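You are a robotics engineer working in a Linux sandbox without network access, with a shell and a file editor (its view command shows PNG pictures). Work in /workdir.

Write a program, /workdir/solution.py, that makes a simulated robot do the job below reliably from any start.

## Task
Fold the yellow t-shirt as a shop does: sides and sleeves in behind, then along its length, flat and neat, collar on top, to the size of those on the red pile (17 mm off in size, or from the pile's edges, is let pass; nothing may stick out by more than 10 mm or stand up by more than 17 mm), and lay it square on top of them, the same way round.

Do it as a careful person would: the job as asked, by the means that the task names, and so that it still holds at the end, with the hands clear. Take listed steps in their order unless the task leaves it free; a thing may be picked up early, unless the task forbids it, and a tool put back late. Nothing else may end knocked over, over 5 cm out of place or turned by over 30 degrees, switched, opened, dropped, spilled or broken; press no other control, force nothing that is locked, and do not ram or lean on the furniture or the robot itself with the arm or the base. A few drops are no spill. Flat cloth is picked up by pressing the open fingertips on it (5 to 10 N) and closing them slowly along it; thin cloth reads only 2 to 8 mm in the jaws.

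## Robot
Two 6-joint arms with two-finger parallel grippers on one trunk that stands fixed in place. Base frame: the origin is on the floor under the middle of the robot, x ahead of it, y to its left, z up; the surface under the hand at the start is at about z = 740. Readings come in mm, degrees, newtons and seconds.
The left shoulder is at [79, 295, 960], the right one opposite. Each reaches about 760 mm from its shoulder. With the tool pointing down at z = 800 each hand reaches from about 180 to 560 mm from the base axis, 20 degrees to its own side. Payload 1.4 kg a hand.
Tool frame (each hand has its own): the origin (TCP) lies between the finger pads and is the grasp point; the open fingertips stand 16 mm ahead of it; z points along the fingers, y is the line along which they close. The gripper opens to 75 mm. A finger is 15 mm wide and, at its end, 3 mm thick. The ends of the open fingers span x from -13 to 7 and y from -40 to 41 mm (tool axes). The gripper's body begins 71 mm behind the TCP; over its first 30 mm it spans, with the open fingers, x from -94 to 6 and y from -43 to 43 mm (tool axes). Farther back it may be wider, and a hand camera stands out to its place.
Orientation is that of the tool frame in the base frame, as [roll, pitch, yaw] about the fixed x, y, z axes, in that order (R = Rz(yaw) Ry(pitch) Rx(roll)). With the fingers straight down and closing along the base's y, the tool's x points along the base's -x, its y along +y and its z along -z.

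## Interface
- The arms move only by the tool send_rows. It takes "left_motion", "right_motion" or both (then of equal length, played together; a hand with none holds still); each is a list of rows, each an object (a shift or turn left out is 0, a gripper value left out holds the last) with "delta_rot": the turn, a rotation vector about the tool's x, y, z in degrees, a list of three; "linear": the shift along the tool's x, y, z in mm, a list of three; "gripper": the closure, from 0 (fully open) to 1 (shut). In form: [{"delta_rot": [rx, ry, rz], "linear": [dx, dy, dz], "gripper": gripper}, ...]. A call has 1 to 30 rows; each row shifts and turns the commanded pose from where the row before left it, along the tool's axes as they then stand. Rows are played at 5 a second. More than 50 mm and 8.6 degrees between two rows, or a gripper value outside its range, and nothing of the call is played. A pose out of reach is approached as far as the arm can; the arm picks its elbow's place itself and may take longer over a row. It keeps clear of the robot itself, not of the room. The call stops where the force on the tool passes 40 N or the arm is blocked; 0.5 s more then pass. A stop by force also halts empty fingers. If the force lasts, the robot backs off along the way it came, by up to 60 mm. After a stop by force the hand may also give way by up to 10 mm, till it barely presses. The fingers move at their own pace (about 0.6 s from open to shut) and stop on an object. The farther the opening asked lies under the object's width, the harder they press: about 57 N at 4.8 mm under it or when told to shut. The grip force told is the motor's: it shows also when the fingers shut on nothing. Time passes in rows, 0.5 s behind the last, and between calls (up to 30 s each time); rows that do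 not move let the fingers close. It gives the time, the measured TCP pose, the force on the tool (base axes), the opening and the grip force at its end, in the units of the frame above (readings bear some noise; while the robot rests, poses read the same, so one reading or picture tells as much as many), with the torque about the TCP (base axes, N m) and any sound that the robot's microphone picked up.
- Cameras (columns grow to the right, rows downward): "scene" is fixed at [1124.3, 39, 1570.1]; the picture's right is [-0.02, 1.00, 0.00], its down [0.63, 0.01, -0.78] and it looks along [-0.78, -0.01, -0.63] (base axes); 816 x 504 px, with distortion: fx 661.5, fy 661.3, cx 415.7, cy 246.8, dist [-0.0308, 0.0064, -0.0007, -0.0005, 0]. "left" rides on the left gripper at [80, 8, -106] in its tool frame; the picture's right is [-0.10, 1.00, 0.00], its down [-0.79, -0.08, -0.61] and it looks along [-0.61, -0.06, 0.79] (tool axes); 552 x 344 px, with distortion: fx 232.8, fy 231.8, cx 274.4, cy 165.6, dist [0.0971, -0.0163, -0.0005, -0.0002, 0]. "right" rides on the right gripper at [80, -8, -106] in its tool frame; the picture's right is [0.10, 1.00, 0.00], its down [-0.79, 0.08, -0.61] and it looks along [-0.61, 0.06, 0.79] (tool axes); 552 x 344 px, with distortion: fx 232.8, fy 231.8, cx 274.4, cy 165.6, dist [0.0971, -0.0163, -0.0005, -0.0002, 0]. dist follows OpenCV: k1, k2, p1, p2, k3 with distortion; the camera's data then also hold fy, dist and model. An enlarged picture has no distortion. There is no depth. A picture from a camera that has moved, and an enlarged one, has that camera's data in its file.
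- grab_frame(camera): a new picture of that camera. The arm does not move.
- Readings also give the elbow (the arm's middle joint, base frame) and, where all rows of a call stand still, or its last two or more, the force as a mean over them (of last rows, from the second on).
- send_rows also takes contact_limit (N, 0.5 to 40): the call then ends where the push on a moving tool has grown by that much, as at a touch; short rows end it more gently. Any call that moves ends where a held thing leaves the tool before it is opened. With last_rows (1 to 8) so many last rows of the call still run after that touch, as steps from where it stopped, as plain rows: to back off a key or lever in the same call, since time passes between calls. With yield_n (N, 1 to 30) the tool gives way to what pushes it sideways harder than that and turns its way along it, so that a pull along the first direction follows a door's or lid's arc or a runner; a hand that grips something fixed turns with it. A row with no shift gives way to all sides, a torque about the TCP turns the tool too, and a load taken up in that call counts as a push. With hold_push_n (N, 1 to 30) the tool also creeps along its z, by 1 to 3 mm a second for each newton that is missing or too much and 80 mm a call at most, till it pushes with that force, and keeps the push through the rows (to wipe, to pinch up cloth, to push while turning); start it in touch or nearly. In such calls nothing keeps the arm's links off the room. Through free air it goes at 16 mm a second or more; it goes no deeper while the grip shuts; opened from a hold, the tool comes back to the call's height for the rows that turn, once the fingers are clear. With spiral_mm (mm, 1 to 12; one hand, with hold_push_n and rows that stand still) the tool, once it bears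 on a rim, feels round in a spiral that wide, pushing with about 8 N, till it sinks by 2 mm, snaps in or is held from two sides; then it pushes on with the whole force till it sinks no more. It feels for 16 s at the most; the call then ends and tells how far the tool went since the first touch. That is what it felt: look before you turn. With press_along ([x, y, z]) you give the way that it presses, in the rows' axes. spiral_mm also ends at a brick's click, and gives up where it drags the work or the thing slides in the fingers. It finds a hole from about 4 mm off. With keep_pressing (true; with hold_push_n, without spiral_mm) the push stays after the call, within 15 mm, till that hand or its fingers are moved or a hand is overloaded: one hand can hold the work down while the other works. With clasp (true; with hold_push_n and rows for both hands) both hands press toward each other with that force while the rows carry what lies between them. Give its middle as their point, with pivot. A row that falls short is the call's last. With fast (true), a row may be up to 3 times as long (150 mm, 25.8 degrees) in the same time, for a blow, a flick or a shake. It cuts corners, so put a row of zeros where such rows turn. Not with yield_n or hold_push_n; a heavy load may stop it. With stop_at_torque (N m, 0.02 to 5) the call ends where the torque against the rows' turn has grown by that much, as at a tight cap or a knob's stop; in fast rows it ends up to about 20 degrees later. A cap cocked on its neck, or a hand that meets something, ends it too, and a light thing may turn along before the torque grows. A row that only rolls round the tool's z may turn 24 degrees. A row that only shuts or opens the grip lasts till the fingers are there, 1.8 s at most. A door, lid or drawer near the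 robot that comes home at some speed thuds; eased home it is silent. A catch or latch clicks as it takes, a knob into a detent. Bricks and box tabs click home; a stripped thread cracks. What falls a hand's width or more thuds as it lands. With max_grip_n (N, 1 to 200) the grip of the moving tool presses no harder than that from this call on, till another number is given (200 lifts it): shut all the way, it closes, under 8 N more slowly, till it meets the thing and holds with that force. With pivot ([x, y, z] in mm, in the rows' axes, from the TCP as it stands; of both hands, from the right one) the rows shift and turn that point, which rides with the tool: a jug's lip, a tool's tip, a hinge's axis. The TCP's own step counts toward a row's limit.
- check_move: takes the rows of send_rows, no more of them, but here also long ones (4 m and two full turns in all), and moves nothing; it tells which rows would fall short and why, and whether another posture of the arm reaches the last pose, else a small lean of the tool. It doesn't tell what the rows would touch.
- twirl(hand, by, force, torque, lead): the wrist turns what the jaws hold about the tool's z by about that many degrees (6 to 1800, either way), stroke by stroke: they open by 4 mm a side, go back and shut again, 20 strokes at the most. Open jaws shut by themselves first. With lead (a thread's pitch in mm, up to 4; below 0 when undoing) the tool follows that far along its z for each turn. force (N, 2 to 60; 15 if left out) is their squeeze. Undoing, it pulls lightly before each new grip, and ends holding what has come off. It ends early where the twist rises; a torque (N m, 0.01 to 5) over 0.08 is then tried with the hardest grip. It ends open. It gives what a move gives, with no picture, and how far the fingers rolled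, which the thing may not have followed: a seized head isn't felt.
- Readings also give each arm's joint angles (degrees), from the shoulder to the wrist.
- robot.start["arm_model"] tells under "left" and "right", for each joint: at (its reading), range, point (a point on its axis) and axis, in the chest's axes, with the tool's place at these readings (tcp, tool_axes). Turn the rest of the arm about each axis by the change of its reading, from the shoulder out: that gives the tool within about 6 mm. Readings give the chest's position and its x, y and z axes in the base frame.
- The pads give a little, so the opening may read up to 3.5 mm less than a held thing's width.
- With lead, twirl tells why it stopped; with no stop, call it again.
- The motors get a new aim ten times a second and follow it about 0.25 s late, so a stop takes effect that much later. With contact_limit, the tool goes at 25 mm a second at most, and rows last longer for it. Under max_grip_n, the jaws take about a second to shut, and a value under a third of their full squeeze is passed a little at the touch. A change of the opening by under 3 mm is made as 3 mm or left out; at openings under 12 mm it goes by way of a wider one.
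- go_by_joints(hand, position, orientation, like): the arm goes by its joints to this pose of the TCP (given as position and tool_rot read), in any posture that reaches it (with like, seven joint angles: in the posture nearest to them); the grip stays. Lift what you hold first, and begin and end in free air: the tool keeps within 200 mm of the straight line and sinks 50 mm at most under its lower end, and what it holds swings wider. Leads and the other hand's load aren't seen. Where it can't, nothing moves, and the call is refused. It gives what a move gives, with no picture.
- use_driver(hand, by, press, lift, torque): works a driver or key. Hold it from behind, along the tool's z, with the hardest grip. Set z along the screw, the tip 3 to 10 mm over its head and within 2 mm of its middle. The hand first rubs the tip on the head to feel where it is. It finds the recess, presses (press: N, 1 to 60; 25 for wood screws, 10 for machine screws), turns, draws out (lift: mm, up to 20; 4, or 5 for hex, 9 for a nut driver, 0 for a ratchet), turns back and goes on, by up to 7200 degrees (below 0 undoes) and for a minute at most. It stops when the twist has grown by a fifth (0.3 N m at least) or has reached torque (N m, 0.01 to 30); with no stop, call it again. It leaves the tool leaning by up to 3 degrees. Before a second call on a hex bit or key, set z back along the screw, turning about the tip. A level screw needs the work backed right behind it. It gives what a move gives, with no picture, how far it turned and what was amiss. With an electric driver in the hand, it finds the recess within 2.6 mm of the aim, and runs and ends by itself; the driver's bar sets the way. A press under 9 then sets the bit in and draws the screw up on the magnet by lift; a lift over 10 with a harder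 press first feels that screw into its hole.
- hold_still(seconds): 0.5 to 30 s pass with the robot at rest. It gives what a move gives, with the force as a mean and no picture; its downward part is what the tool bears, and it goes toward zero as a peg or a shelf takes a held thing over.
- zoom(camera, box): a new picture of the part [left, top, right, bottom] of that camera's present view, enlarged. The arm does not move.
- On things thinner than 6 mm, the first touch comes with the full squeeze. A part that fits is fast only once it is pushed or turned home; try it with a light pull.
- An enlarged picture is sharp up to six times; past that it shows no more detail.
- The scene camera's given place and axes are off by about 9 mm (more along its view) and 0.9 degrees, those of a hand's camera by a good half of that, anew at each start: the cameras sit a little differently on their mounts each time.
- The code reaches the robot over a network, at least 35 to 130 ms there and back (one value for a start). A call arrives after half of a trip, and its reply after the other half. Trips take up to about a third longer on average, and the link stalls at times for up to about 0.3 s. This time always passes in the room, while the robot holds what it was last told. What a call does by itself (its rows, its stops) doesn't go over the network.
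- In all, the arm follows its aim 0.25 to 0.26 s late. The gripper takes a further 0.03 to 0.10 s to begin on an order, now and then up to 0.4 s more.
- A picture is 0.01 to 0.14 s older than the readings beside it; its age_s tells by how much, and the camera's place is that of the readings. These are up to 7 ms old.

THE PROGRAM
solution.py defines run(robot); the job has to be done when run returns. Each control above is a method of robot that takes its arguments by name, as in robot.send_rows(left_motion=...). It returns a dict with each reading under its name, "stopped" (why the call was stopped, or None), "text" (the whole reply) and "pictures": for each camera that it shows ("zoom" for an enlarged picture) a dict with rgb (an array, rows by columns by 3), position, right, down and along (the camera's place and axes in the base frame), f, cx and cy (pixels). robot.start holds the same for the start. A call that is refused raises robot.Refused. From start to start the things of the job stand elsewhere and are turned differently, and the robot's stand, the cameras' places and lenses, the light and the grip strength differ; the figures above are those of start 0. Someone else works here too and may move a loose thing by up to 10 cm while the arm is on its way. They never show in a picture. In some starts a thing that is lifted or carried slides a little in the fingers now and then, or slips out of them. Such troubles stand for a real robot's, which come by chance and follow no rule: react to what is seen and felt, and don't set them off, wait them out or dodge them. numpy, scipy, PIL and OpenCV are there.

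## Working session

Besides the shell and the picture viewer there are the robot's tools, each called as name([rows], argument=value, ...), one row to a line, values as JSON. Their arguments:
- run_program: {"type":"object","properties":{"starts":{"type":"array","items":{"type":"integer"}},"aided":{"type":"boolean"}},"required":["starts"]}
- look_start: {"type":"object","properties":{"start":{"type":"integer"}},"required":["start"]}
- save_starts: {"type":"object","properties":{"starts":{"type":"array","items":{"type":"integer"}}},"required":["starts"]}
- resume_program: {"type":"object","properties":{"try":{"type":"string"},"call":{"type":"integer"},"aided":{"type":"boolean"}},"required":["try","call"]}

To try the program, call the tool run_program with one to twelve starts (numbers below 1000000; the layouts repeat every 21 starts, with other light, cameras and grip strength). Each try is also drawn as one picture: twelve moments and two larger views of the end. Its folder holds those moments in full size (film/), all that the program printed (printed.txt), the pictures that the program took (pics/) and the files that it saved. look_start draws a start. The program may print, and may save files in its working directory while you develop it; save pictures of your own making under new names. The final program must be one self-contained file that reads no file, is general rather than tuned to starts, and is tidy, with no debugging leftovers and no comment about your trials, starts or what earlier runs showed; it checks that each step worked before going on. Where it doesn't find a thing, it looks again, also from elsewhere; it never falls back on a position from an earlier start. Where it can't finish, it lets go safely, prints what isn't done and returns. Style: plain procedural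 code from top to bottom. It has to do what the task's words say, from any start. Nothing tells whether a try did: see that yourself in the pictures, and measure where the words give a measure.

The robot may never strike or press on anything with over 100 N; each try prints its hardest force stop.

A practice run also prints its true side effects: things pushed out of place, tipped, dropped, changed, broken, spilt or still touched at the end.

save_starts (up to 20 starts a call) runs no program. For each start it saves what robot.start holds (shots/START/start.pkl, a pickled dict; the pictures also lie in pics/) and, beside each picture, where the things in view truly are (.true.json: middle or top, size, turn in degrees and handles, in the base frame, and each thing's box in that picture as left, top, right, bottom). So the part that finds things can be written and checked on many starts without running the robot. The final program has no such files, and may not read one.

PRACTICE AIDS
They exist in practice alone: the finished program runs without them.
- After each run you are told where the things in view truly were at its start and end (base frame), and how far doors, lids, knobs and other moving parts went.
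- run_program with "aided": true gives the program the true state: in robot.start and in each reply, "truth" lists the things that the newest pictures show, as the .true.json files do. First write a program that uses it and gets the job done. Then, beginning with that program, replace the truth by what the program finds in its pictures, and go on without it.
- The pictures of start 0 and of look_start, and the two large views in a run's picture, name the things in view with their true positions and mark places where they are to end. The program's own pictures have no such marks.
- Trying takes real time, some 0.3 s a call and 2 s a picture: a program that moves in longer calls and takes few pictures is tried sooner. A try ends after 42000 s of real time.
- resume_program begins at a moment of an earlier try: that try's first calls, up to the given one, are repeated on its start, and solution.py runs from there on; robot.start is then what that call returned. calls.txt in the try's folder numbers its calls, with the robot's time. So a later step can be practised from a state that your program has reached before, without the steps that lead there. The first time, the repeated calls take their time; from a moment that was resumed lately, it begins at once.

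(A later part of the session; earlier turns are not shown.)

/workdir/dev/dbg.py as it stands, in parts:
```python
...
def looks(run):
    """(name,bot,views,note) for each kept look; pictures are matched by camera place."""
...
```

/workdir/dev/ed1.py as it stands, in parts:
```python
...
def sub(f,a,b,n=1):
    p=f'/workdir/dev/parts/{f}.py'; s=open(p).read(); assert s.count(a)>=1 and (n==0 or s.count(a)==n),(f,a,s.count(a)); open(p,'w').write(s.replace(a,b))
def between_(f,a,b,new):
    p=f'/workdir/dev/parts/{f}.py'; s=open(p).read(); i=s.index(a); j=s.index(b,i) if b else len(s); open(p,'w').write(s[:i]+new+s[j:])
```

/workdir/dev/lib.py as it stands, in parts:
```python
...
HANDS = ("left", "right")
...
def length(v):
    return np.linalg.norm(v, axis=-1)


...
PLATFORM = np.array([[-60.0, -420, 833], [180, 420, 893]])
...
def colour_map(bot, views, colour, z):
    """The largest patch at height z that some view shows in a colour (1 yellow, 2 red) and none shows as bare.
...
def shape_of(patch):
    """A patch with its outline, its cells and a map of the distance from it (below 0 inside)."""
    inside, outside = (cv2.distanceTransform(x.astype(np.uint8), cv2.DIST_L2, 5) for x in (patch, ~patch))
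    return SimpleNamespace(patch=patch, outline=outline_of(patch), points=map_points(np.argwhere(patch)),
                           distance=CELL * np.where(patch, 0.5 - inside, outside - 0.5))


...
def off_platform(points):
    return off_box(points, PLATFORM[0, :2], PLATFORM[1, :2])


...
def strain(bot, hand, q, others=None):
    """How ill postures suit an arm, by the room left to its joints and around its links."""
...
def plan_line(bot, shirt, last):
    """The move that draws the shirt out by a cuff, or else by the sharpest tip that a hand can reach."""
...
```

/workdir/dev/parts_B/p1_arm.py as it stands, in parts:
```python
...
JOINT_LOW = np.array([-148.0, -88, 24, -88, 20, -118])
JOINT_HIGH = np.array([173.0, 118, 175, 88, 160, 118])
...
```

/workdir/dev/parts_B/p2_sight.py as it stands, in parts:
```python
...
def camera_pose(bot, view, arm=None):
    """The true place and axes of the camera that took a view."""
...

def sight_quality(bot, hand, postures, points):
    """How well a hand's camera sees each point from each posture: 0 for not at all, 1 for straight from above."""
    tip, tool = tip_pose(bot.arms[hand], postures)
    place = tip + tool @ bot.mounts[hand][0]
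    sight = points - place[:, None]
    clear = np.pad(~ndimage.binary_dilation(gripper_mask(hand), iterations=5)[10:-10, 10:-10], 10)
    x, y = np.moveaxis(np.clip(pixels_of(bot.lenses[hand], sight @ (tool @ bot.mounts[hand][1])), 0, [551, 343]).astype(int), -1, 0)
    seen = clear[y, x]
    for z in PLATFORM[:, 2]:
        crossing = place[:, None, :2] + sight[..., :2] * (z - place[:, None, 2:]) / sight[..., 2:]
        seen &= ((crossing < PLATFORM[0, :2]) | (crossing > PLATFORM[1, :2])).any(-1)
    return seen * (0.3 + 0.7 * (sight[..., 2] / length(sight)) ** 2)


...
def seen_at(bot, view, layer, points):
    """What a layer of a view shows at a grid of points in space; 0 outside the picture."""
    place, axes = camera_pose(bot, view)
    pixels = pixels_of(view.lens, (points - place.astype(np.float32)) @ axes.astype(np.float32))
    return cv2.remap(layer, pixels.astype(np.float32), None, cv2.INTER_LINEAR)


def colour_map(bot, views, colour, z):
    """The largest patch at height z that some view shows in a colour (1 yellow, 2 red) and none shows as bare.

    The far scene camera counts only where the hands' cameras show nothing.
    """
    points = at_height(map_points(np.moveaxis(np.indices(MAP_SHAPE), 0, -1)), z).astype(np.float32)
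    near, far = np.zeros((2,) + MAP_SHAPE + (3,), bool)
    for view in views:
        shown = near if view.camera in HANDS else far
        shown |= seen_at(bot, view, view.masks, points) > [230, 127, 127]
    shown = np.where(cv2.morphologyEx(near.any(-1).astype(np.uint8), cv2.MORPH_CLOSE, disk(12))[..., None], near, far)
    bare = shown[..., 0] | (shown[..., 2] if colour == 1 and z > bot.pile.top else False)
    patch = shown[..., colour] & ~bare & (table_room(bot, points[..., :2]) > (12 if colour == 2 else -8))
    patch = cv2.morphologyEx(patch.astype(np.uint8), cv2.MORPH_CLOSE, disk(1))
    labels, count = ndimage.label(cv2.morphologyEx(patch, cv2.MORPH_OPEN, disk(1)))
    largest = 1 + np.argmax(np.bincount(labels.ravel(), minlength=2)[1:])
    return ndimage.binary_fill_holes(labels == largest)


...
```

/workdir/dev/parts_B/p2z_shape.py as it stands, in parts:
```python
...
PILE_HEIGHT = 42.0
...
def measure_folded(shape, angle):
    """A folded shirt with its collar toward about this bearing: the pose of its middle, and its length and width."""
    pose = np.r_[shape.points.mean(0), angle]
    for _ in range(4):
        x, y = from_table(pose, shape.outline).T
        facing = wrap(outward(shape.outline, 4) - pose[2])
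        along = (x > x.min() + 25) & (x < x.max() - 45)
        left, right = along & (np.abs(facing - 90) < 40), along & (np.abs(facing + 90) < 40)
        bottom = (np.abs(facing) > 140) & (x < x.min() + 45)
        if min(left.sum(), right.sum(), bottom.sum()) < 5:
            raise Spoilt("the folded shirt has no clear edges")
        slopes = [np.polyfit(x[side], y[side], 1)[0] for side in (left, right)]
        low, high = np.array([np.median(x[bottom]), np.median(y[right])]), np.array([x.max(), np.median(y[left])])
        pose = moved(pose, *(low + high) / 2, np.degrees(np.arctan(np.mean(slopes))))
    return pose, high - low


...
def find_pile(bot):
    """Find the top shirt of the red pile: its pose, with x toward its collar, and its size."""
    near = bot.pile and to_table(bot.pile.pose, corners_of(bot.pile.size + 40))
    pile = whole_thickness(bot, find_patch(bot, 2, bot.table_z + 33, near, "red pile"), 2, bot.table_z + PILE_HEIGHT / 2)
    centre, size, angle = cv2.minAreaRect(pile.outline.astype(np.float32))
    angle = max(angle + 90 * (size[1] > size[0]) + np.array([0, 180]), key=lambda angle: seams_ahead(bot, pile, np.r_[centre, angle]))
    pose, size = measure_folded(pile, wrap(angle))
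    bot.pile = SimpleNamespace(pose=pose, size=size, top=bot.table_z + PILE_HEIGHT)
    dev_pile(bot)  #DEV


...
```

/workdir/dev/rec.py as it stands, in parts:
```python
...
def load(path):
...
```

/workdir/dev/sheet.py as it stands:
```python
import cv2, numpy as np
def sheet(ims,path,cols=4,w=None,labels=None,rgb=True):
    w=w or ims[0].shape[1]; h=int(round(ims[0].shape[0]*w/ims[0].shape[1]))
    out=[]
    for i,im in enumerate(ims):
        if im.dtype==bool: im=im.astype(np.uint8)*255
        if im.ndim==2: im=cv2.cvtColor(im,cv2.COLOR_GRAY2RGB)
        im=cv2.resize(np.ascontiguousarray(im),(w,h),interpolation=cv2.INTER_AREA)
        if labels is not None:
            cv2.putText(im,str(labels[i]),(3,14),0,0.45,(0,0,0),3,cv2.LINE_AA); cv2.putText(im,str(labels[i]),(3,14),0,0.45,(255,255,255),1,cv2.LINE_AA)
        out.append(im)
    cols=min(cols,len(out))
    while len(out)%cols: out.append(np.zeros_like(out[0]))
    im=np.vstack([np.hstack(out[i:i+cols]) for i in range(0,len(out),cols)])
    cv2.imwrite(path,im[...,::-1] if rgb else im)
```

```bash
cd /workdir/dev; sed -n '/^def play/,$p' parts/p1_arm.py; sed -n 8,22p ../runs/030_start31/calls.txt >/dev/null; grep -E "^ *4(0[89]|1[0-6]) " ../runs/030_start31/calls.txt | cut -c1-200; awk '/LOOK #407/,/LOOK #422/' ../runs/030_start31/printed.txt | grep "^  #" | cut -c1-260
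```

```text
def play(bot, paths, openings=(), speed=220.0):
    """Move the hands together through true joint angles, with an opening (or None) for each step.

    Steps too long for one row at this speed (mm a second, one for all steps or for each) are divided.
    Tells whether the move ran to its end.
    """
    count = max(len(path) for path in paths.values())
    paths = {hand: np.vstack([bot.aim[hand], as_read(bot.arms[hand], np.array(path))])[np.minimum(np.arange(count + 1), len(path))]
             for hand, path in paths.items()}
    parts = np.ones(count, int)
    for hand, path in paths.items():
        beyond_reach = np.maximum(JOINT_LOW[2] - path[1:, 2:3], 0)
        path[1:] = np.clip(path[1:] + beyond_reach * [0, -0.5, 1, -0.5, 0, 0], JOINT_LOW, JOINT_HIGH - 1.5)
        shifts, turns = row_steps(hand, path)
        parts = np.maximum(parts, np.ceil(np.maximum(5 * length(shifts) / speed, length(turns) / 17) - 0.1).astype(int))
    rows = {}
    for hand, path in paths.items():
        fine = np.vstack([path[:1]] + [between(a, b, n) for a, b, n in zip(path, path[1:], parts)])
        rows[hand] = [{"linear": s.tolist(), "delta_rot": t.tolist()} for s, t in zip(*row_steps(hand, fine))]
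        for index, opening in zip(np.cumsum(parts) - parts, openings):
            if opening is not None:
                rows[hand][index]["gripper"] = float(1 - opening / FULL_OPENING)
        bot.aim[hand] = path[-1]
    fast = any(length(row["linear"]) > 49.9 or length(row["delta_rot"]) > 8.55 for hand in rows for row in rows[hand])
    for first in range(0, parts.sum(), 30):
        bot.reply = bot.robot.send_rows(**{hand + "_motion": rows[hand][first:first + 30] for hand in rows}, fast=bool(fast))
        if bot.reply["stopped"] or "out of reach" in bot.reply["text"]:
            for hand in rows:
                bot.aim[hand] = read_joints(bot.reply, hand)
                bot.aim_lost.add(hand)
            return False
    return True


def shortfall(gaps):
    """By how much the gaps along each way (the last axis) get smaller than nothing and than they are at its ends."""
    return np.maximum(np.minimum(np.minimum(gaps[..., 0], gaps[..., -1]), 0)[..., None] - gaps, 0).max(-1)


def travel(bot, goals, opening=None):
    """Bring hands through free air to these joint angles, by a way on which the arms meet nothing."""
    ways, balls, costs = {}, {}, {}
    for hand, arm in bot.arms.items():
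        start = joints_aimed(bot, hand)
        goal = goals.get(hand, start)
        detours = np.random.default_rng(0).normal([0, -10, 0, 0, 0, 0], [22, 18, 18, 20, 15, 10], (150, 6))
        vias = np.vstack([(start + goal) / 2, start, goal, (start + goal) / 2 + detours, start + detours[:40], goal + detours[:40]])
        vias = np.clip(vias, JOINT_LOW + 4, JOINT_HIGH - 4) if hand in goals else start[None]
        q = np.swapaxes(np.concatenate([np.linspace(start, vias, 9), between(vias, goal, 8)]), 0, 1)
        own = arm_balls(arm, q)
        cost = (shortfall(room_around(own, bot.table_z + 60) - 5) + shortfall(tip_pose(arm, q)[0][..., 2] - bot.table_z - 130)
                + (np.diff(q, axis=1) ** 2).sum((1, 2)) / 500)
        kept = np.unique(np.r_[np.argsort(cost)[:90:3], np.arange(min(len(q), 3))])
        ways[hand], balls[hand], costs[hand] = q[kept], own[kept], cost[kept]
    total = costs["left"][:, None] + costs["right"] + shortfall(room_between(balls["left"][:, None], balls["right"]) - 28)
    best = dict(zip(HANDS, np.unravel_index(total.argmin(), total.shape)))
    return play(bot, {hand: ways[hand][best[hand], [4, 8, 12, 16]] for hand in goals}, [opening], 480)


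def regain_aim(bot):
    """After a move that was cut short the commanded pose is unknown: command a known one."""
    for hand in sorted(bot.aim_lost):
        tip, tool = tip_pose(AS_TOLD[hand], bot.aim[hand])
        try:
            bot.reply = bot.robot.go_by_joints(hand=hand, position=(tip + tool @ TIP_TO_TCP).tolist(),
                                               orientation=Rotation.from_matrix(tool).as_euler("xyz", degrees=True).tolist(),
                                               like=bot.reply[hand + "_joint angles"])
            bot.aim_lost.discard(hand)
        except bot.robot.Refused:
            bot.aim[hand] = read_joints(bot.reply, hand)
408 616.1 s send_rows
409 616.8 s go_by_joints
410 617.6 s go_by_joints
411 619.1 s send_rows
412 619.8 s go_by_joints
413 620.6 s go_by_joints
414 620.6 s zoom
415 622.4 s send_rows
416 624.8 s send_rows
  #408 send_rows t=616.1 real=7/7471 L [580.5, 144.9, 913.3] F[-7.1, 3.3, -1.6] w25.8 R [287.1, 121.2, 881.6] F[4.4, 5.3, -0.2] w26.2  left hand out of reach, approached as far as the arm can: row 10 (row 10: the arm would meet the other arm; short by 23.0 mm 
  #409 go_by_joints t=616.8 real=1/7473 L [581.2, 145.1, 914.1] F[-0.1, 0.3, 0.3] w25.8 R [286.6, 119.8, 879.6] F[0.6, 2.3, 0.5] w26.2 
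  #410 go_by_joints t=617.6 real=1/7474 L [581.2, 145.1, 914.1] F[0.8, -0.2, 0.4] w25.8 R [287.5, 119.4, 878.8] F[-1.3, -3.4, -0.1] w26.2 
  #411 send_rows t=619.1 real=3/7477 L [583.3, 147.4, 897.0] F[-8.3, 3.2, -2.1] w25.8 R [305.8, 110.8, 883.8] F[-2.2, -3.9, -0.3] w26.2  left hand out of reach, approached as far as the arm can: row 4 (row 4: the arm would meet the other arm; short by 6.0 mm a
  #412 go_by_joints t=619.8 real=2/7479 L [584.0, 147.9, 898.0] F[1.1, 0.0, 0.2] w25.8 R [306.0, 110.9, 883.9] F[0.4, -0.2, -0.4] w26.2 
  #413 go_by_joints t=620.6 real=2/7481 L [584.0, 147.9, 897.9] F[1.0, -1.1, 0.1] w25.8 R [306.4, 110.2, 882.0] F[-0.9, 0.3, -1.1] w26.2 
  #415 send_rows t=622.4 real=4/7486 L [526.9, 148.5, 1036.3] F[3.6, -1.3, 1.9] w32.0 R [312.1, 115.2, 991.9] F[-1.8, -5.2, -0.8] w32.3 
  #416 send_rows t=624.8 real=5/7492 L [472.1, 169.2, 1224.1] F[4.0, -2.3, 5.0] w75.1 R [245.4, -127.9, 1077.2] F[2.6, 1.8, 2.7] w75.1 
  #420 send_rows t=628.3 real=6/7502 L [249.3, 74.6, 979.4] F[0.4, -0.4, 1.3] w75.1 R [470.1, -169.3, 1223.0] F[3.4, 1.5, 4.5] w75.1 
```

```bash
cd /workdir/dev; cat > t_x9.py <<'E'
from dbg import *
L=load('/workdir/runs/030_start42')
for n,name,k,d in L:
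    if 286<=n<=298 and not name.startswith('note') and 'right_position' in d: print(n,name,d['right_position'],d['right_tool_rot'],d['right_force'],d['right_ft_torque'],d['right_joint angles'],d['right_elbow'],len(k.get('right_motion',[])))
print(JOINT_LOW,JOINT_HIGH)
E
./py t_x9.py; sed -n 1,30p parts/p1_arm.py; sed -n 1,40p parts/p2z_shape.py | grep -E "^[A-Z_, ]+ =" | cut -c1-220
```

```text
286 send_rows [564.2, -147.2, 793.3] [175.7, 20.2, 130.1] [5.3, 1.8, 1.7] [-0.03, 0.03, -0.03] [18.0, 59.7, 0.0, 57.0, 51.3, 106.9, 65.3] [295.8, -222.8, 1093.0] 7
287 send_rows [577.1, -142.6, 917.8] [172.3, 21.4, 128.7] [-8.0, -3.3, -1.8] [0.08, -0.25, 0.01] [18.0, 61.2, 0.0, 26.2, 77.3, 107.0, 65.6] [298.9, -221.8, 1087.0] 3
288 send_rows [589.7, -275.4, 928.8] [-178.8, 22.8, -137.9] [8.7, 0.2, 1.7] [-0.03, 0.11, -0.06] [1.2, 57.8, 0.0, 30.2, 73.6, 76.2, -38.4] [303.0, -295.0, 1101.0] 8
289 send_rows [591.6, -273.9, 800.0] [-179.0, 22.8, -137.8] [9.3, 0.3, 4.8] [-0.1, -0.04, -0.04] [1.4, 57.9, 0.0, 59.5, 44.2, 76.1, -38.4] [304.2, -294.1, 1100.1] 7
290 send_rows [598.6, -274.0, 917.0] [-178.1, 23.9, -137.7] [-9.5, -0.7, -2.3] [0.01, -0.05, -0.01] [1.3, 58.2, 0.0, 32.4, 69.7, 76.1, -38.1] [304.0, -294.1, 1099.1] 3
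291 send_rows [580.5, -80.3, 922.5] [170.2, 30.0, 137.3] [-26.4, -14.3, -12.5] [0.21, -0.42, 0.03] [26.0, 61.3, 0.0, 26.7, 70.4, 113.4, 61.5] [285.9, -189.9, 1086.9] 8
292 send_rows [580.4, -81.6, 913.3] [170.7, 29.8, 137.6] [7.8, 4.4, 1.6] [-0.04, 0.06, -0.02] [25.9, 60.8, 0.0, 29.8, 68.3, 113.3, 61.3] [285.0, -190.8, 1088.9] 7
293 go_by_joints [579.4, -80.7, 912.7] [170.8, 29.8, 137.8] [7.6, 3.6, 2.4] [-0.07, 0.09, 0.0] [26.0, 60.4, 0.0, 30.5, 68.0, 113.3, 61.3] [284.1, -191.0, 1090.0] 0
294 send_rows [557.9, -90.1, 998.1] [166.8, 31.0, 136.0] [-3.0, -2.3, -2.0] [0.18, -0.34, 0.06] [26.1, 51.7, 0.0, 28.0, 75.5, 113.2, 61.2] [263.9, -200.0, 1123.9] 3
295 send_rows [540.7, -160.3, 1090.7] [-130.0, -21.5, -80.9] [-0.4, -0.9, 1.0] [0.02, 0.08, 0.03] [30.1, 15.4, 0.0, 86.0, 32.2, 119.6, -92.0] [137.8, -254.9, 1215.1] 12
[-148.  -88.   24.  -88.   20. -118.] [173. 118. 175.  88. 160. 118.]
# ---------------------------------------------------------------- the arms

JOINT_LOW = np.array([-148.0, -88, 24, -88, 20, -118])
JOINT_HIGH = np.array([173.0, 118, 175, 88, 160, 118])
STIFFNESS = np.array([80.0, 80, 80, 10, 10, 10])         # N m per radian
UPPER_ARM, FOREARM, FOREARM_CRANK, WRIST = 264.0, 252.3, 13.76, 73.8
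WRIST_TO_TIP = np.array([47.0, 0, 182.5])                # tool axes; the tip is midway between the fingertips
TIP_TO_TCP = np.array([-3.0, 0, -16])
FULL_OPENING = 75.0
PLATFORM = np.array([[-60.0, -420, 833], [180, 420, 893]])
# Balls that cover a gripper and its camera: place from the tip in tool axes, and radius.
HAND_BALLS = np.array([[77.0, 0, -122, 20], [30, 0, -140, 16], [-47, 0, -135, 34], [-12, 30, -98, 16],
                       [-12, -30, -98, 16], [-82, 30, -98, 16], [-82, -30, -98, 16], [-18, 0, -55, 18]])
BALL_RADII = np.r_[[40.0, 40, 52, 40, 40, 42, 40, 36], HAND_BALLS[:, 3]]
PARKED = np.array([-55.0, -15, 95, 75, 90, 0])


def arm_model(hand, errors):
    """An arm with these errors: of its joints (offset, sag, play), of its camera and of its root."""
    offset, sag, play, camera_shift, camera_turn, shift, tilt = np.split(errors, [6, 12, 18, 21, 24, 27])
    return SimpleNamespace(side=SIDE[hand], root=[60, 300 * SIDE[hand], 960] + shift, upright=twist(np.r_[tilt, 0]),
                           offset=offset, sag=sag, play=play, camera_shift=camera_shift, camera_turn=camera_turn)


AS_TOLD = {hand: arm_model(hand, np.zeros(29)) for hand in HANDS}


def arm_chain(arm, q):
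    """For joint angles: a point on each joint's axis, the axes, the tip's place and the tool's axes."""
    q, s = np.moveaxis(np.asarray(q, float), -1, 0), arm.side
PILE_HEIGHT = 42.0
SHIRT_LENGTH, HALF_WIDTH = 430.0, 155.0
HALF_SHIRT = np.array([[-16.0, 0], [-12, 30], [0, 53], [-38, 134], [-72, 190], [-109, 243], [-189, 201], [-173, 157],
CUFF, HEM_CORNER = HALF_SHIRT[5:7].mean(0), HALF_SHIRT[8]
SHIRT_CORNERS = np.vstack([HALF_SHIRT, HALF_SHIRT[-2::-1] * [1, -1]])
SHIRT_RIM = np.vstack([between(a, b, length(b - a) / 7) for a, b in zip(SHIRT_CORNERS, SHIRT_CORNERS[1:])])
RIM_X, RIM_Y = SHIRT_RIM.T
LYING_RIM = np.vstack([mirrored(point) for point in (*HALF_SHIRT[[2, 3, 5, 8]], (-230, 205), (-330, HALF_WIDTH), (-SHIRT_LENGTH, 50))])
TOP_RIM = RIM_X > -200
YOKE_RIM = RIM_X > -50
HEM_RIM = RIM_X < -270
BODY_RIM = (RIM_X < -235) | (RIM_X > -22)
CUFF_RIM = (SHIRT_RIM @ [-0.47, 0.88] > 238) & TOP_RIM
```

```bash
cd /workdir/dev; for s in 23 24 25 27 28 31 42 43 47 54 55; do echo -n "$s: "; grep -E "^MOVE (slide|side|length|tow)|^make way|SPOILT" ../runs/030_start$s/printed.txt | awk '/^make way/{match($0,/share [0-9.]+/); sh=substr($0,RSTART+6,RLENGTH-6)} /^MOVE slide/{printf "~%s%s ",$6,(sh==1?"":"/"sh)} /^MOVE (side|length|tow)/{printf "%s ",substr($2,1,3)} /SPOILT/{printf "| "}'; echo; done; grep -h "beyond" ../runs/030_*/printed.txt | grep -v after | head -0; cat > t_x10.py <<'E'
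from dbg import *
import lib
name,bot,views,k=looks('030_start35')[-1]
shirt=shape_of(colour_map(bot,views,1,bot.table_z+3))
PD=lib.plan_move
def pm(bot,tracks,*a,**k):
    m=PD(bot,tracks,*a,**k); print({h:(t[0],t[-1]) for h,t in tracks.items()},m.strain,[strain(bot,h,p) for h,p in m.paths.items()]); return m
lib.plan_move=pm
print(plan_line(bot,shirt,None))
E
./py t_x10.py | cut -c1-260
```

```text
23: sid ~0.9 sid ~1.1 len len tow 
24: sid ~15.3 sid ~7.0 len ~0.4 tow 
25: sid ~1.3 sid | sid sid ~2.3 sid ~4.0 len len ~0.3 tow tow | sid ~2.4 sid ~4.4 len ~0.3 tow | 
27: sid ~1.8 sid ~1.7 len tow 
28: sid ~1.6 sid ~2.3 len len ~0.6 tow | sid ~2.6 sid ~1.6 len len ~0.9 tow 
31: sid ~1.6 sid ~2.0 len tow | sid ~2.1 sid sid sid sid sid sid sid | sid ~1.2 sid ~1.9 len tow | 
42: sid ~2.2 sid ~1.2 len ~0.2 tow | sid ~5.6 sid ~0.8 len ~0.1 tow 
43: sid ~0.4 sid ~1.8 len ~0.5 tow 
47: sid ~1.3 sid ~1.4 len ~0.3 tow 
54: sid ~1.3 sid ~1.5 len ~0.6 tow | sid ~1.3 sid ~1.3 len tow | 
55: sid ~7.6 | sid ~6.4 sid ~0.8 ~0.7 ~0.7 len ~0.1 tow | sid ~13.5 | sid ~17.0 sid ~1.1/0.7 ~2.4 len | 
{'left': (array([706.2, 228.3, 739.9]), array([340. , 220. , 754.9]))} 103.74527264786622 [array([103.7,   0.8,   0. ,   0. ,   0. ,   0. ,   0. ,   0.1,   0. ,   0. ,   0. ,   0. ,   0. ,   0. ,   0. ,   0.1,   0.1,   0.1])]
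{'left': (array([706.2, 228.3, 739.9]), array([360. , 200. , 754.9]))} 103.74530290239072 [array([103.7,   0.8,   0. ,   0. ,   0. ,   0. ,   0. ,   0. ,   0. ,   0. ,   0. ,   0. ,   0. ,   0. ,   0. ,   0.1,   0.1,   0.1])]
{'left': (array([706.2, 228.3, 739.9]), array([320. , 240. , 754.9]))} 103.74546233056485 [array([103.7,   0.8,   0. ,   0. ,   0. ,   0. ,   0. ,   1.2,   0. ,   0. ,   0. ,   0. ,   0. ,   0. ,   0. ,   0.1,   0.1,   0.1])]
{'right': (array([706.2, 228.3, 739.9]), array([ 600. , -100. ,  754.9]))} 113.80567029905055 [array([113.8, 113.3, 113.2,   1.3,   0.1,   0. ,   0. ,   0.3,   0. ,   0. ,   0. ,   0. ,   0. ,   0. ,   0. ,   0.1,   0.1,   0.1])]
{'right': (array([706.2, 228.3, 739.9]), array([260. , 320. , 754.9]))} 113.80970864781955 [array([113.8, 113.3, 113.2,   1. ,   0.1,   0.1,   0.1,   1.1,   0. ,   0. ,   0. ,   0. ,   0.1,   0.6,   0.7,   0.6,   0.7,   0.7])]
{'right': (array([706.2, 228.3, 739.9]), array([640. , -60. , 754.9]))} 113.8060849716171 [array([113.8, 113.3, 113.2,   0.8,   0.1,   0. ,   0. ,   0.2,   0. ,   0. ,   0. ,   0. ,   0. ,   0. ,   0.1,   0.2,   0.2,   0.2])]
None
```

```bash
cd /workdir/dev; cat ed1.py | head -20; cat > e30.py <<'E'
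from ed1 import *
# ---- sight
sub('p2_sight.py','''def sight_quality(bot, hand, postures, points):''','''def in_sight(place, points):
    """Whether points can be seen from a place: neither at a grazing angle nor behind the robot's platform."""
    sight = points - place
    seen = -sight[..., 2] > 0.42 * length(sight)
    for z in np.linspace(*PLATFORM[:, 2], 3):
        crossing = place[..., :2] + sight[..., :2] * (z - place[..., 2:]) / sight[..., 2:]
        seen &= ((crossing < PLATFORM[0, :2] - 6) | (crossing > PLATFORM[1, :2] + 6)).any(-1)
    return seen


def sight_quality(bot, hand, postures, points):''')
between_('p2_sight.py','''    seen = clear[y, x]
''','''    return seen * (0.3''','''    seen = clear[y, x] & in_sight(place[:, None], points)
''')
sub('p2_sight.py','''        shown = near if view.camera in HANDS else far
        shown |= seen_at(bot, view, view.masks, points) > [230, 127, 127]
''','''        shows = seen_at(bot, view, view.masks, points) > [230, 127, 127]
        shows &= in_sight(camera_pose(bot, view)[0].astype(np.float32), points)[..., None]
        (near if view.camera in HANDS else far)[shows] = True
''')
sub('p2z_shape.py','''    pose = np.r_[shape.points.mean(0), angle]
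    for _ in range(4):''','''    pose, clear = np.r_[shape.points.mean(0), angle], off_platform(shape.outline) > 8
    for _ in range(4):''')
sub('p2z_shape.py','along = (x > x.min() + 25) & (x < x.max() - 45)','along = clear & (x > x.min() + 25) & (x < x.max() - 45)')
sub('p2z_shape.py','bottom = (np.abs(facing) > 140)','bottom = clear & (np.abs(facing) > 140)')
sub('p2z_shape.py','''    bot.pile = SimpleNamespace(pose=pose, size=size, top=bot.table_z + PILE_HEIGHT)''','''    sizes = (bot.pile.sizes if bot.pile else []) + [size]
    bot.pile = SimpleNamespace(pose=pose, sizes=sizes, size=np.median(sizes, 0), top=bot.table_z + PILE_HEIGHT)''')
E
grep -n "def between_" -A8 ed1.py
```

```text
import re
def sub(f,a,b,n=1):
    p=f'/workdir/dev/parts/{f}.py'; s=open(p).read(); assert s.count(a)>=1 and (n==0 or s.count(a)==n),(f,a,s.count(a)); open(p,'w').write(s.replace(a,b))
def between_(f,a,b,new):
    p=f'/workdir/dev/parts/{f}.py'; s=open(p).read(); i=s.index(a); j=s.index(b,i) if b else len(s); open(p,'w').write(s[:i]+new+s[j:])
4:def between_(f,a,b,new):
5-    p=f'/workdir/dev/parts/{f}.py'; s=open(p).read(); i=s.index(a); j=s.index(b,i) if b else len(s); open(p,'w').write(s[:i]+new+s[j:])
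```

```bash
cd /workdir/dev; ls; wc -l parts/*.py; cat e30.py; cat ed1.py
```

```text
__pycache__
both.sh
build.py
cal0.py
cal1.py
cal2.py
collars.pkl
collars2.pkl
dbg.py
e30.py
ed1.py
ed2.py
ed3.py
ends.pkl
ex.py
ex2.py
hooks.py
kin.py
layouts.pkl
lib.py
mk16.py
mkset.py
mock.py
mot0.py
neckR.pkl
parts
parts_A
parts_A2
parts_B
parts_old1
parts_old2
parts_old3
parts_old4
parts_old5
peeks.py
py
rec.py
set016.pkl
setA.pkl
sets.py
sheet.py
show.py
show2.py
show3.py
show4.py
show5.py
show6.py
show7.py
show8.py
slides.pkl
summ.py
t_carry.py
t_cg.py
t_close.py
t_col.py
t_cuff.py
t_drag.py
t_face.py
t_face2.py
t_face3.py
t_face4.py
t_face5.py
t_feas.py
t_fric.py
t_gap.py
t_h2.py
t_hard.py
t_height.py
t_held.py
t_hull.py
t_lay.py
t_lay2.py
t_layouts.py
t_map.py
t_match.py
t_neck.py
t_neck2.py
t_new.py
t_next.py
t_off.py
t_pile.py
t_pile2.py
t_pile3.py
t_pile4.py
t_pile5.py
t_pile6.py
t_plan.py
t_pose.py
t_rec.py
t_rep.py
t_scene.py
t_set.py
t_sh.py
t_slide.py
t_slide2.py
t_tip.py
t_tow.py
t_tow2.py
t_track.py
t_tug.py
t_tug2.py
t_verd.py
t_ws.py
t_x10.py
t_x3.py
t_x4.py
t_x5.py
t_x6.py
t_x9.py
v.py
vis0.py
x1.py
x2.py
x3.py
x4.py
x5.py
x6.py
x7.py
x8.py
   110 parts/p0_head.py
   215 parts/p1_arm.py
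   390 parts/p2_sight.py
   227 parts/p2z_shape.py
   430 parts/p3_hands.py
   283 parts/p4_spread.py
   223 parts/p5_fold.py
   185 parts/p6_pile.py
    27 parts/p7_run.py
  2090 total
from ed1 import *
# ---- sight
sub('p2_sight.py','''def sight_quality(bot, hand, postures, points):''','''def in_sight(place, points):
    """Whether points can be seen from a place: neither at a grazing angle nor behind the robot's platform."""
    sight = points - place
    seen = -sight[..., 2] > 0.42 * length(sight)
    for z in np.linspace(*PLATFORM[:, 2], 3):
        crossing = place[..., :2] + sight[..., :2] * (z - place[..., 2:]) / sight[..., 2:]
        seen &= ((crossing < PLATFORM[0, :2] - 6) | (crossing > PLATFORM[1, :2] + 6)).any(-1)
    return seen


def sight_quality(bot, hand, postures, points):''')
between_('p2_sight.py','''    seen = clear[y, x]
''','''    return seen * (0.3''','''    seen = clear[y, x] & in_sight(place[:, None], points)
''')
sub('p2_sight.py','''        shown = near if view.camera in HANDS else far
        shown |= seen_at(bot, view, view.masks, points) > [230, 127, 127]
''','''        shows = seen_at(bot, view, view.masks, points) > [230, 127, 127]
        shows &= in_sight(camera_pose(bot, view)[0].astype(np.float32), points)[..., None]
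        (near if view.camera in HANDS else far)[shows] = True
''')
sub('p2z_shape.py','''    pose = np.r_[shape.points.mean(0), angle]
    for _ in range(4):''','''    pose, clear = np.r_[shape.points.mean(0), angle], off_platform(shape.outline) > 8
    for _ in range(4):''')
sub('p2z_shape.py','along = (x > x.min() + 25) & (x < x.max() - 45)','along = clear & (x > x.min() + 25) & (x < x.max() - 45)')
sub('p2z_shape.py','bottom = (np.abs(facing) > 140)','bottom = clear & (np.abs(facing) > 140)')
sub('p2z_shape.py','''    bot.pile = SimpleNamespace(pose=pose, size=size, top=bot.table_z + PILE_HEIGHT)''','''    sizes = (bot.pile.sizes if bot.pile else []) + [size]
    bot.pile = SimpleNamespace(pose=pose, sizes=sizes, size=np.median(sizes, 0), top=bot.table_z + PILE_HEIGHT)''')
import re
def sub(f,a,b,n=1):
    p=f'/workdir/dev/parts/{f}.py'; s=open(p).read(); assert s.count(a)>=1 and (n==0 or s.count(a)==n),(f,a,s.count(a)); open(p,'w').write(s.replace(a,b))
def between_(f,a,b,new):
    p=f'/workdir/dev/parts/{f}.py'; s=open(p).read(); i=s.index(a); j=s.index(b,i) if b else len(s); open(p,'w').write(s[:i]+new+s[j:])
```

```bash
cd /workdir/dev; sed -i "s/\.py',/',/" e30.py; python3 e30.py && python3 build.py; cat parts/p0_head.py parts/p1_arm.py
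```

```text
"""Spread a crumpled yellow t-shirt, fold it as a shop does and lay it on the red pile.

Lengths are in mm and angles in degrees; places are in the robot's base frame.
"""
import itertools
from types import SimpleNamespace

import cv2
import numpy as np
from scipy import ndimage
from scipy.optimize import least_squares, minimize
from scipy.spatial import cKDTree
from scipy.spatial.transform import Rotation

HANDS = ("left", "right")
SIDE = {"left": 1, "right": -1}
OTHER = {"left": "right", "right": "left"}
TABLE_HEIGHT = 740.0
PATIENCE = 1900.0                                        # seconds, after which no more is tried


class GiveUp(Exception):
    """A step could not be done; the text says which."""


class Spoilt(GiveUp):
    """The shirt doesn't lie as it should, and has to be spread out afresh."""


# ---------------------------------------------------------------- geometry

def turn(axis, degrees):
    """Rotation matrices about x, y or z (axis 0, 1 or 2)."""
    a = np.radians(np.asarray(degrees, float))
    i, j = (axis + 1) % 3, (axis + 2) % 3
    m = np.zeros(a.shape + (3, 3))
    m[..., axis, axis] = 1
    m[..., i, i] = m[..., j, j] = np.cos(a)
    m[..., j, i] = np.sin(a)
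    m[..., i, j] = -np.sin(a)
    return m


def twist(vector):
    return Rotation.from_rotvec(vector, degrees=True).as_matrix()


def length(v):
    return np.linalg.norm(v, axis=-1)


def unit(v):
    return v / np.maximum(length(v), 1e-9)[..., None]


def bearing(v):
    return np.degrees(np.arctan2(v[..., 1], v[..., 0]))


def heading(degrees):
    a = np.radians(degrees)
    return np.stack([np.cos(a), np.sin(a)], -1)


def wrap(degrees, period=360):
    return (degrees + period / 2) % period - period / 2


def at_height(xy, z):
    xy = np.asarray(xy, float)
    return np.stack(np.broadcast_arrays(xy[..., 0], xy[..., 1], z), -1)


def to_table(pose, points):
    """Points given in a flat frame (x, y, turn), as places on the table."""
    return np.asarray(points, float) @ turn(2, pose[2])[:2, :2].T + pose[:2]


def from_table(pose, points):
    return (np.asarray(points, float) - pose[:2]) @ turn(2, pose[2])[:2, :2]


def placed(poses, points):
    """Points given in each of many flat frames, as places on the table."""
    points = np.asarray(points, float)
    along = heading(poses[:, None, 2])
    return poses[:, None, :2] + along * points[:, :1] + along[..., ::-1] * [-1, 1] * points[:, 1:]


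def moved(poses, x, y=0.0, degrees=0.0):
    """One or many flat frames, shifted along their own axes and then turned."""
    along = heading(poses[..., 2])
    return at_height(poses[..., :2] + x * along + y * along[..., ::-1] * [-1, 1], poses[..., 2] + degrees)


def mirrored(point):
    return np.array([point, point], float) * [[1, 1], [1, -1]]


def corners_of(size):
    return np.asarray(size) / 2 * [[1, 1], [-1, 1], [-1, -1], [1, -1]]


def between(a, b, count):
    """So many even steps from a, left out, to b."""
    return np.linspace(a, b, max(int(np.ceil(count)), 1) + 1)[1:]


def disk(radius):
    return cv2.getStructuringElement(cv2.MORPH_ELLIPSE, (2 * radius + 1, 2 * radius + 1))
# ---------------------------------------------------------------- the arms

JOINT_LOW = np.array([-148.0, -88, 24, -88, 20, -118])
JOINT_HIGH = np.array([173.0, 118, 175, 88, 160, 118])
STIFFNESS = np.array([80.0, 80, 80, 10, 10, 10])         # N m per radian
UPPER_ARM, FOREARM, FOREARM_CRANK, WRIST = 264.0, 252.3, 13.76, 73.8
WRIST_TO_TIP = np.array([47.0, 0, 182.5])                # tool axes; the tip is midway between the fingertips
TIP_TO_TCP = np.array([-3.0, 0, -16])
FULL_OPENING = 75.0
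PLATFORM = np.array([[-60.0, -420, 833], [180, 420, 893]])
# Balls that cover a gripper and its camera: place from the tip in tool axes, and radius.
HAND_BALLS = np.array([[77.0, 0, -122, 20], [30, 0, -140, 16], [-47, 0, -135, 34], [-12, 30, -98, 16],
                       [-12, -30, -98, 16], [-82, 30, -98, 16], [-82, -30, -98, 16], [-18, 0, -55, 18]])
BALL_RADII = np.r_[[40.0, 40, 52, 40, 40, 42, 40, 36], HAND_BALLS[:, 3]]
PARKED = np.array([-55.0, -15, 95, 75, 90, 0])


def arm_model(hand, errors):
    """An arm with these errors: of its joints (offset, sag, play), of its camera and of its root."""
    offset, sag, play, camera_shift, camera_turn, shift, tilt = np.split(errors, [6, 12, 18, 21, 24, 27])
    return SimpleNamespace(side=SIDE[hand], root=[60, 300 * SIDE[hand], 960] + shift, upright=twist(np.r_[tilt, 0]),
                           offset=offset, sag=sag, play=play, camera_shift=camera_shift, camera_turn=camera_turn)


AS_TOLD = {hand: arm_model(hand, np.zeros(29)) for hand in HANDS}


def arm_chain(arm, q):
    """For joint angles: a point on each joint's axis, the axes, the tip's place and the tool's axes."""
    q, s = np.moveaxis(np.asarray(q, float), -1, 0), arm.side
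    plane = arm.upright @ turn(2, -s * q[0])
    shoulder = arm.root + 20 * plane[..., 0]
    elbow = shoulder + UPPER_ARM * (plane @ turn(1, q[1]))[..., 2]
    knuckle = elbow + FOREARM * (plane @ turn(1, q[1] + q[2] - FOREARM_CRANK))[..., 2]
    pitched = plane @ turn(1, q[1] + q[2] + q[3])
    wrist = knuckle + WRIST * pitched[..., 2]
    tool = pitched @ turn(0, -s * (q[4] - 90)) @ turn(2, -s * q[5])
    points = np.stack([shoulder - 20 * plane[..., 0], shoulder, elbow, knuckle, wrist, wrist], -2)
    axes = np.stack([-s * plane[..., 2]] + 3 * [plane[..., 1]] + [-s * pitched[..., 0], -s * tool[..., 2]], -2)
    return points, axes, wrist + tool @ WRIST_TO_TIP, tool


def tip_pose(arm, q):
    return arm_chain(arm, q)[2:]


def joints_for(arm, tip, tool):
    """Joint angles for a pose; beyond the arm's reach the elbow comes out straight, outside its range."""
    s = arm.side
    wrist = (tip - tool @ WRIST_TO_TIP - arm.root) @ arm.upright
    swing = bearing(wrist)
    m = turn(2, -swing) @ (arm.upright.T @ tool)
    pitch = (np.arctan2(m[..., 0, 2], m[..., 2, 2]) + 1) % (2 * np.pi) - 1
    out = length(wrist[..., :2]) - 20 - WRIST * np.sin(pitch)
    up = wrist[..., 2] - WRIST * np.cos(pitch)
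    bend = np.arccos(np.clip((out ** 2 + up ** 2 - UPPER_ARM ** 2 - FOREARM ** 2) / (2 * UPPER_ARM * FOREARM), -1, 1))
    shoulder = np.degrees(np.arctan2(out, up) - np.arctan2(FOREARM * np.sin(bend), UPPER_ARM + FOREARM * np.cos(bend)))
    elbow = np.degrees(bend) + FOREARM_CRANK
    return np.stack([-s * swing, shoulder, elbow, np.degrees(pitch) - shoulder - elbow,
                     90 + s * np.degrees(np.arcsin(np.clip(m[..., 1, 2], -1, 1))),
                     -s * np.degrees(np.arctan2(m[..., 1, 0], m[..., 1, 1]))], -1)


def pointing_down(yaw, lean=0.0, roll=0.0):
    """Tool axes with the fingers down and leaning toward yaw; with no roll the jaws close across that way."""
    return turn(2, yaw) @ turn(1, 180 - np.asarray(lean, float)) @ turn(2, roll)


def joint_room(arm, q):
    return np.minimum(q - arm.offset - JOINT_LOW, JOINT_HIGH - q + arm.offset).min(-1)


def arm_balls(arm, q):
    points, axes, tip, tool = arm_chain(arm, q)
    _, shoulder, elbow, knuckle, wrist, _ = np.moveaxis(points, -2, 0)
    links = [(2 * shoulder + elbow) / 3, (shoulder + 2 * elbow) / 3, elbow, (2 * elbow + knuckle) / 3,
             (elbow + 2 * knuckle) / 3, knuckle, wrist + 60 * arm.side * axes[..., 4, :], wrist]
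    return np.concatenate([np.stack(links, -2), tip[..., None, :] + HAND_BALLS[:, :3] @ np.swapaxes(tool, -1, -2)], -2)


def room_around(balls, floor):
    """Least gap from an arm to the robot's platform and to the level `floor`."""
    outside = np.maximum(np.maximum(PLATFORM[0] - balls, balls - PLATFORM[1]), 0)
    return (np.minimum(length(outside) - 14, balls[..., 2] - floor) - BALL_RADII)[..., 2:].min(-1)


def room_between(balls, others):
    squares = (balls ** 2).sum(-1)[..., None] + (others ** 2).sum(-1)[..., None, :] - 2 * balls @ np.swapaxes(others, -1, -2)
    return (np.sqrt(np.abs(squares)) - BALL_RADII[:, None] - BALL_RADII).min((-1, -2))


def weight_torques(arm, q):
    """Torque of the arm's own weight about each joint, N m."""
    points, axes, _, tool = arm_chain(arm, q)
    _, shoulder, elbow, knuckle, wrist, _ = np.moveaxis(points, -2, 0)
    masses = [(1.4, (shoulder + elbow) / 2), (0.95, (elbow + knuckle) / 2), (0.46, 0.2 * knuckle + 0.8 * wrist),
              (0.38, wrist), (0.7, wrist + tool @ [5, 0, 80])]
    return sum((np.cross(place[..., None, :] - points, [0, 0, -0.00981 * mass]) * axes).sum(-1) * (np.arange(6) <= link)
               for link, (mass, place) in enumerate(masses, 1))


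def joint_error(arm, torques):
    """How far the joints truly stand from their readings."""
    return arm.offset + arm.sag * torques + arm.play * np.tanh(torques / 0.05)


def pushing(arm, q, force):
    """The joint aim with which the soft arm, held at q, pushes its tip with this force."""
    points, axes, tip, _ = arm_chain(arm, q)
    return q + np.degrees((np.cross(tip[..., None, :] - points, force) * axes).sum(-1) / 1000 / STIFFNESS)


def as_read(arm, q):
    return q - joint_error(arm, weight_torques(arm, q))


def as_true(arm, q):
    return q + joint_error(arm, weight_torques(arm, q))


def read_joints(reply, hand):
    tool = Rotation.from_euler("xyz", reply[hand + "_tool_rot"], degrees=True).as_matrix()
    return joints_for(AS_TOLD[hand], reply[hand + "_position"] - tool @ TIP_TO_TCP, tool)


def joints_now(bot, hand):
    return as_true(bot.arms[hand], read_joints(bot.reply, hand))


def joints_aimed(bot, hand):
    return as_true(bot.arms[hand], bot.aim[hand])


def tip_now(bot, hand):
    return tip_pose(bot.arms[hand], joints_now(bot, hand))[0]


def row_steps(hand, path):
    """Shifts and turns of the TCP, in its own axes, along a path of joint angles."""
    tip, tool = tip_pose(AS_TOLD[hand], path)
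    back = np.swapaxes(tool[:-1], 1, 2)
    shifts = (back @ np.diff(tip + tool @ TIP_TO_TCP, axis=0)[..., None])[..., 0]
    return shifts, Rotation.from_matrix(back @ tool[1:]).as_rotvec(degrees=True)


def play(bot, paths, openings=(), speed=220.0):
    """Move the hands together through true joint angles, with an opening (or None) for each step.

    Steps too long for one row at this speed (mm a second, one for all steps or for each) are divided.
    Tells whether the move ran to its end.
    """
    count = max(len(path) for path in paths.values())
    paths = {hand: np.vstack([bot.aim[hand], as_read(bot.arms[hand], np.array(path))])[np.minimum(np.arange(count + 1), len(path))]
             for hand, path in paths.items()}
    parts = np.ones(count, int)
    for hand, path in paths.items():
        beyond_reach = np.maximum(JOINT_LOW[2] - path[1:, 2:3], 0)
        path[1:] = np.clip(path[1:] + beyond_reach * [0, -0.5, 1, -0.5, 0, 0], JOINT_LOW, JOINT_HIGH - 1.5)
        shifts, turns = row_steps(hand, path)
        parts = np.maximum(parts, np.ceil(np.maximum(5 * length(shifts) / speed, length(turns) / 17) - 0.1).astype(int))
    rows = {}
    for hand, path in paths.items():
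        fine = np.vstack([path[:1]] + [between(a, b, n) for a, b, n in zip(path, path[1:], parts)])
        rows[hand] = [{"linear": s.tolist(), "delta_rot": t.tolist()} for s, t in zip(*row_steps(hand, fine))]
        for index, opening in zip(np.cumsum(parts) - parts, openings):
            if opening is not None:
                rows[hand][index]["gripper"] = float(1 - opening / FULL_OPENING)
        bot.aim[hand] = path[-1]
    fast = any(length(row["linear"]) > 49.9 or length(row["delta_rot"]) > 8.55 for hand in rows for row in rows[hand])
    for first in range(0, parts.sum(), 30):
        bot.reply = bot.robot.send_rows(**{hand + "_motion": rows[hand][first:first + 30] for hand in rows}, fast=bool(fast))
        if bot.reply["stopped"] or "out of reach" in bot.reply["text"]:
            for hand in rows:
                bot.aim[hand] = read_joints(bot.reply, hand)
                bot.aim_lost.add(hand)
            return False
    return True


def shortfall(gaps):
    """By how much the gaps along each way (the last axis) get smaller than nothing and than they are at its ends."""
    return np.maximum(np.minimum(np.minimum(gaps[..., 0], gaps[..., -1]), 0)[..., None] - gaps, 0).max(-1)


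def travel(bot, goals, opening=None):
    """Bring hands through free air to these joint angles, by a way on which the arms meet nothing."""
    ways, balls, costs = {}, {}, {}
    for hand, arm in bot.arms.items():
        start = joints_aimed(bot, hand)
        goal = goals.get(hand, start)
        detours = np.random.default_rng(0).normal([0, -10, 0, 0, 0, 0], [22, 18, 18, 20, 15, 10], (150, 6))
        vias = np.vstack([(start + goal) / 2, start, goal, (start + goal) / 2 + detours, start + detours[:40], goal + detours[:40]])
        vias = np.clip(vias, JOINT_LOW + 4, JOINT_HIGH - 4) if hand in goals else start[None]
        q = np.swapaxes(np.concatenate([np.linspace(start, vias, 9), between(vias, goal, 8)]), 0, 1)
        own = arm_balls(arm, q)
        cost = (shortfall(room_around(own, bot.table_z + 60) - 5) + shortfall(tip_pose(arm, q)[0][..., 2] - bot.table_z - 130)
                + (np.diff(q, axis=1) ** 2).sum((1, 2)) / 500)
        kept = np.unique(np.r_[np.argsort(cost)[:90:3], np.arange(min(len(q), 3))])
        ways[hand], balls[hand], costs[hand] = q[kept], own[kept], cost[kept]
    total = costs["left"][:, None] + costs["right"] + shortfall(room_between(balls["left"][:, None], balls["right"]) - 28)
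    best = dict(zip(HANDS, np.unravel_index(total.argmin(), total.shape)))
    return play(bot, {hand: ways[hand][best[hand], [4, 8, 12, 16]] for hand in goals}, [opening], 480)


def regain_aim(bot):
    """After a move that was cut short the commanded pose is unknown: command a known one."""
    for hand in sorted(bot.aim_lost):
        tip, tool = tip_pose(AS_TOLD[hand], bot.aim[hand])
        try:
            bot.reply = bot.robot.go_by_joints(hand=hand, position=(tip + tool @ TIP_TO_TCP).tolist(),
                                               orientation=Rotation.from_matrix(tool).as_euler("xyz", degrees=True).tolist(),
                                               like=bot.reply[hand + "_joint angles"])
            bot.aim_lost.discard(hand)
        except bot.robot.Refused:
            bot.aim[hand] = read_joints(bot.reply, hand)
```

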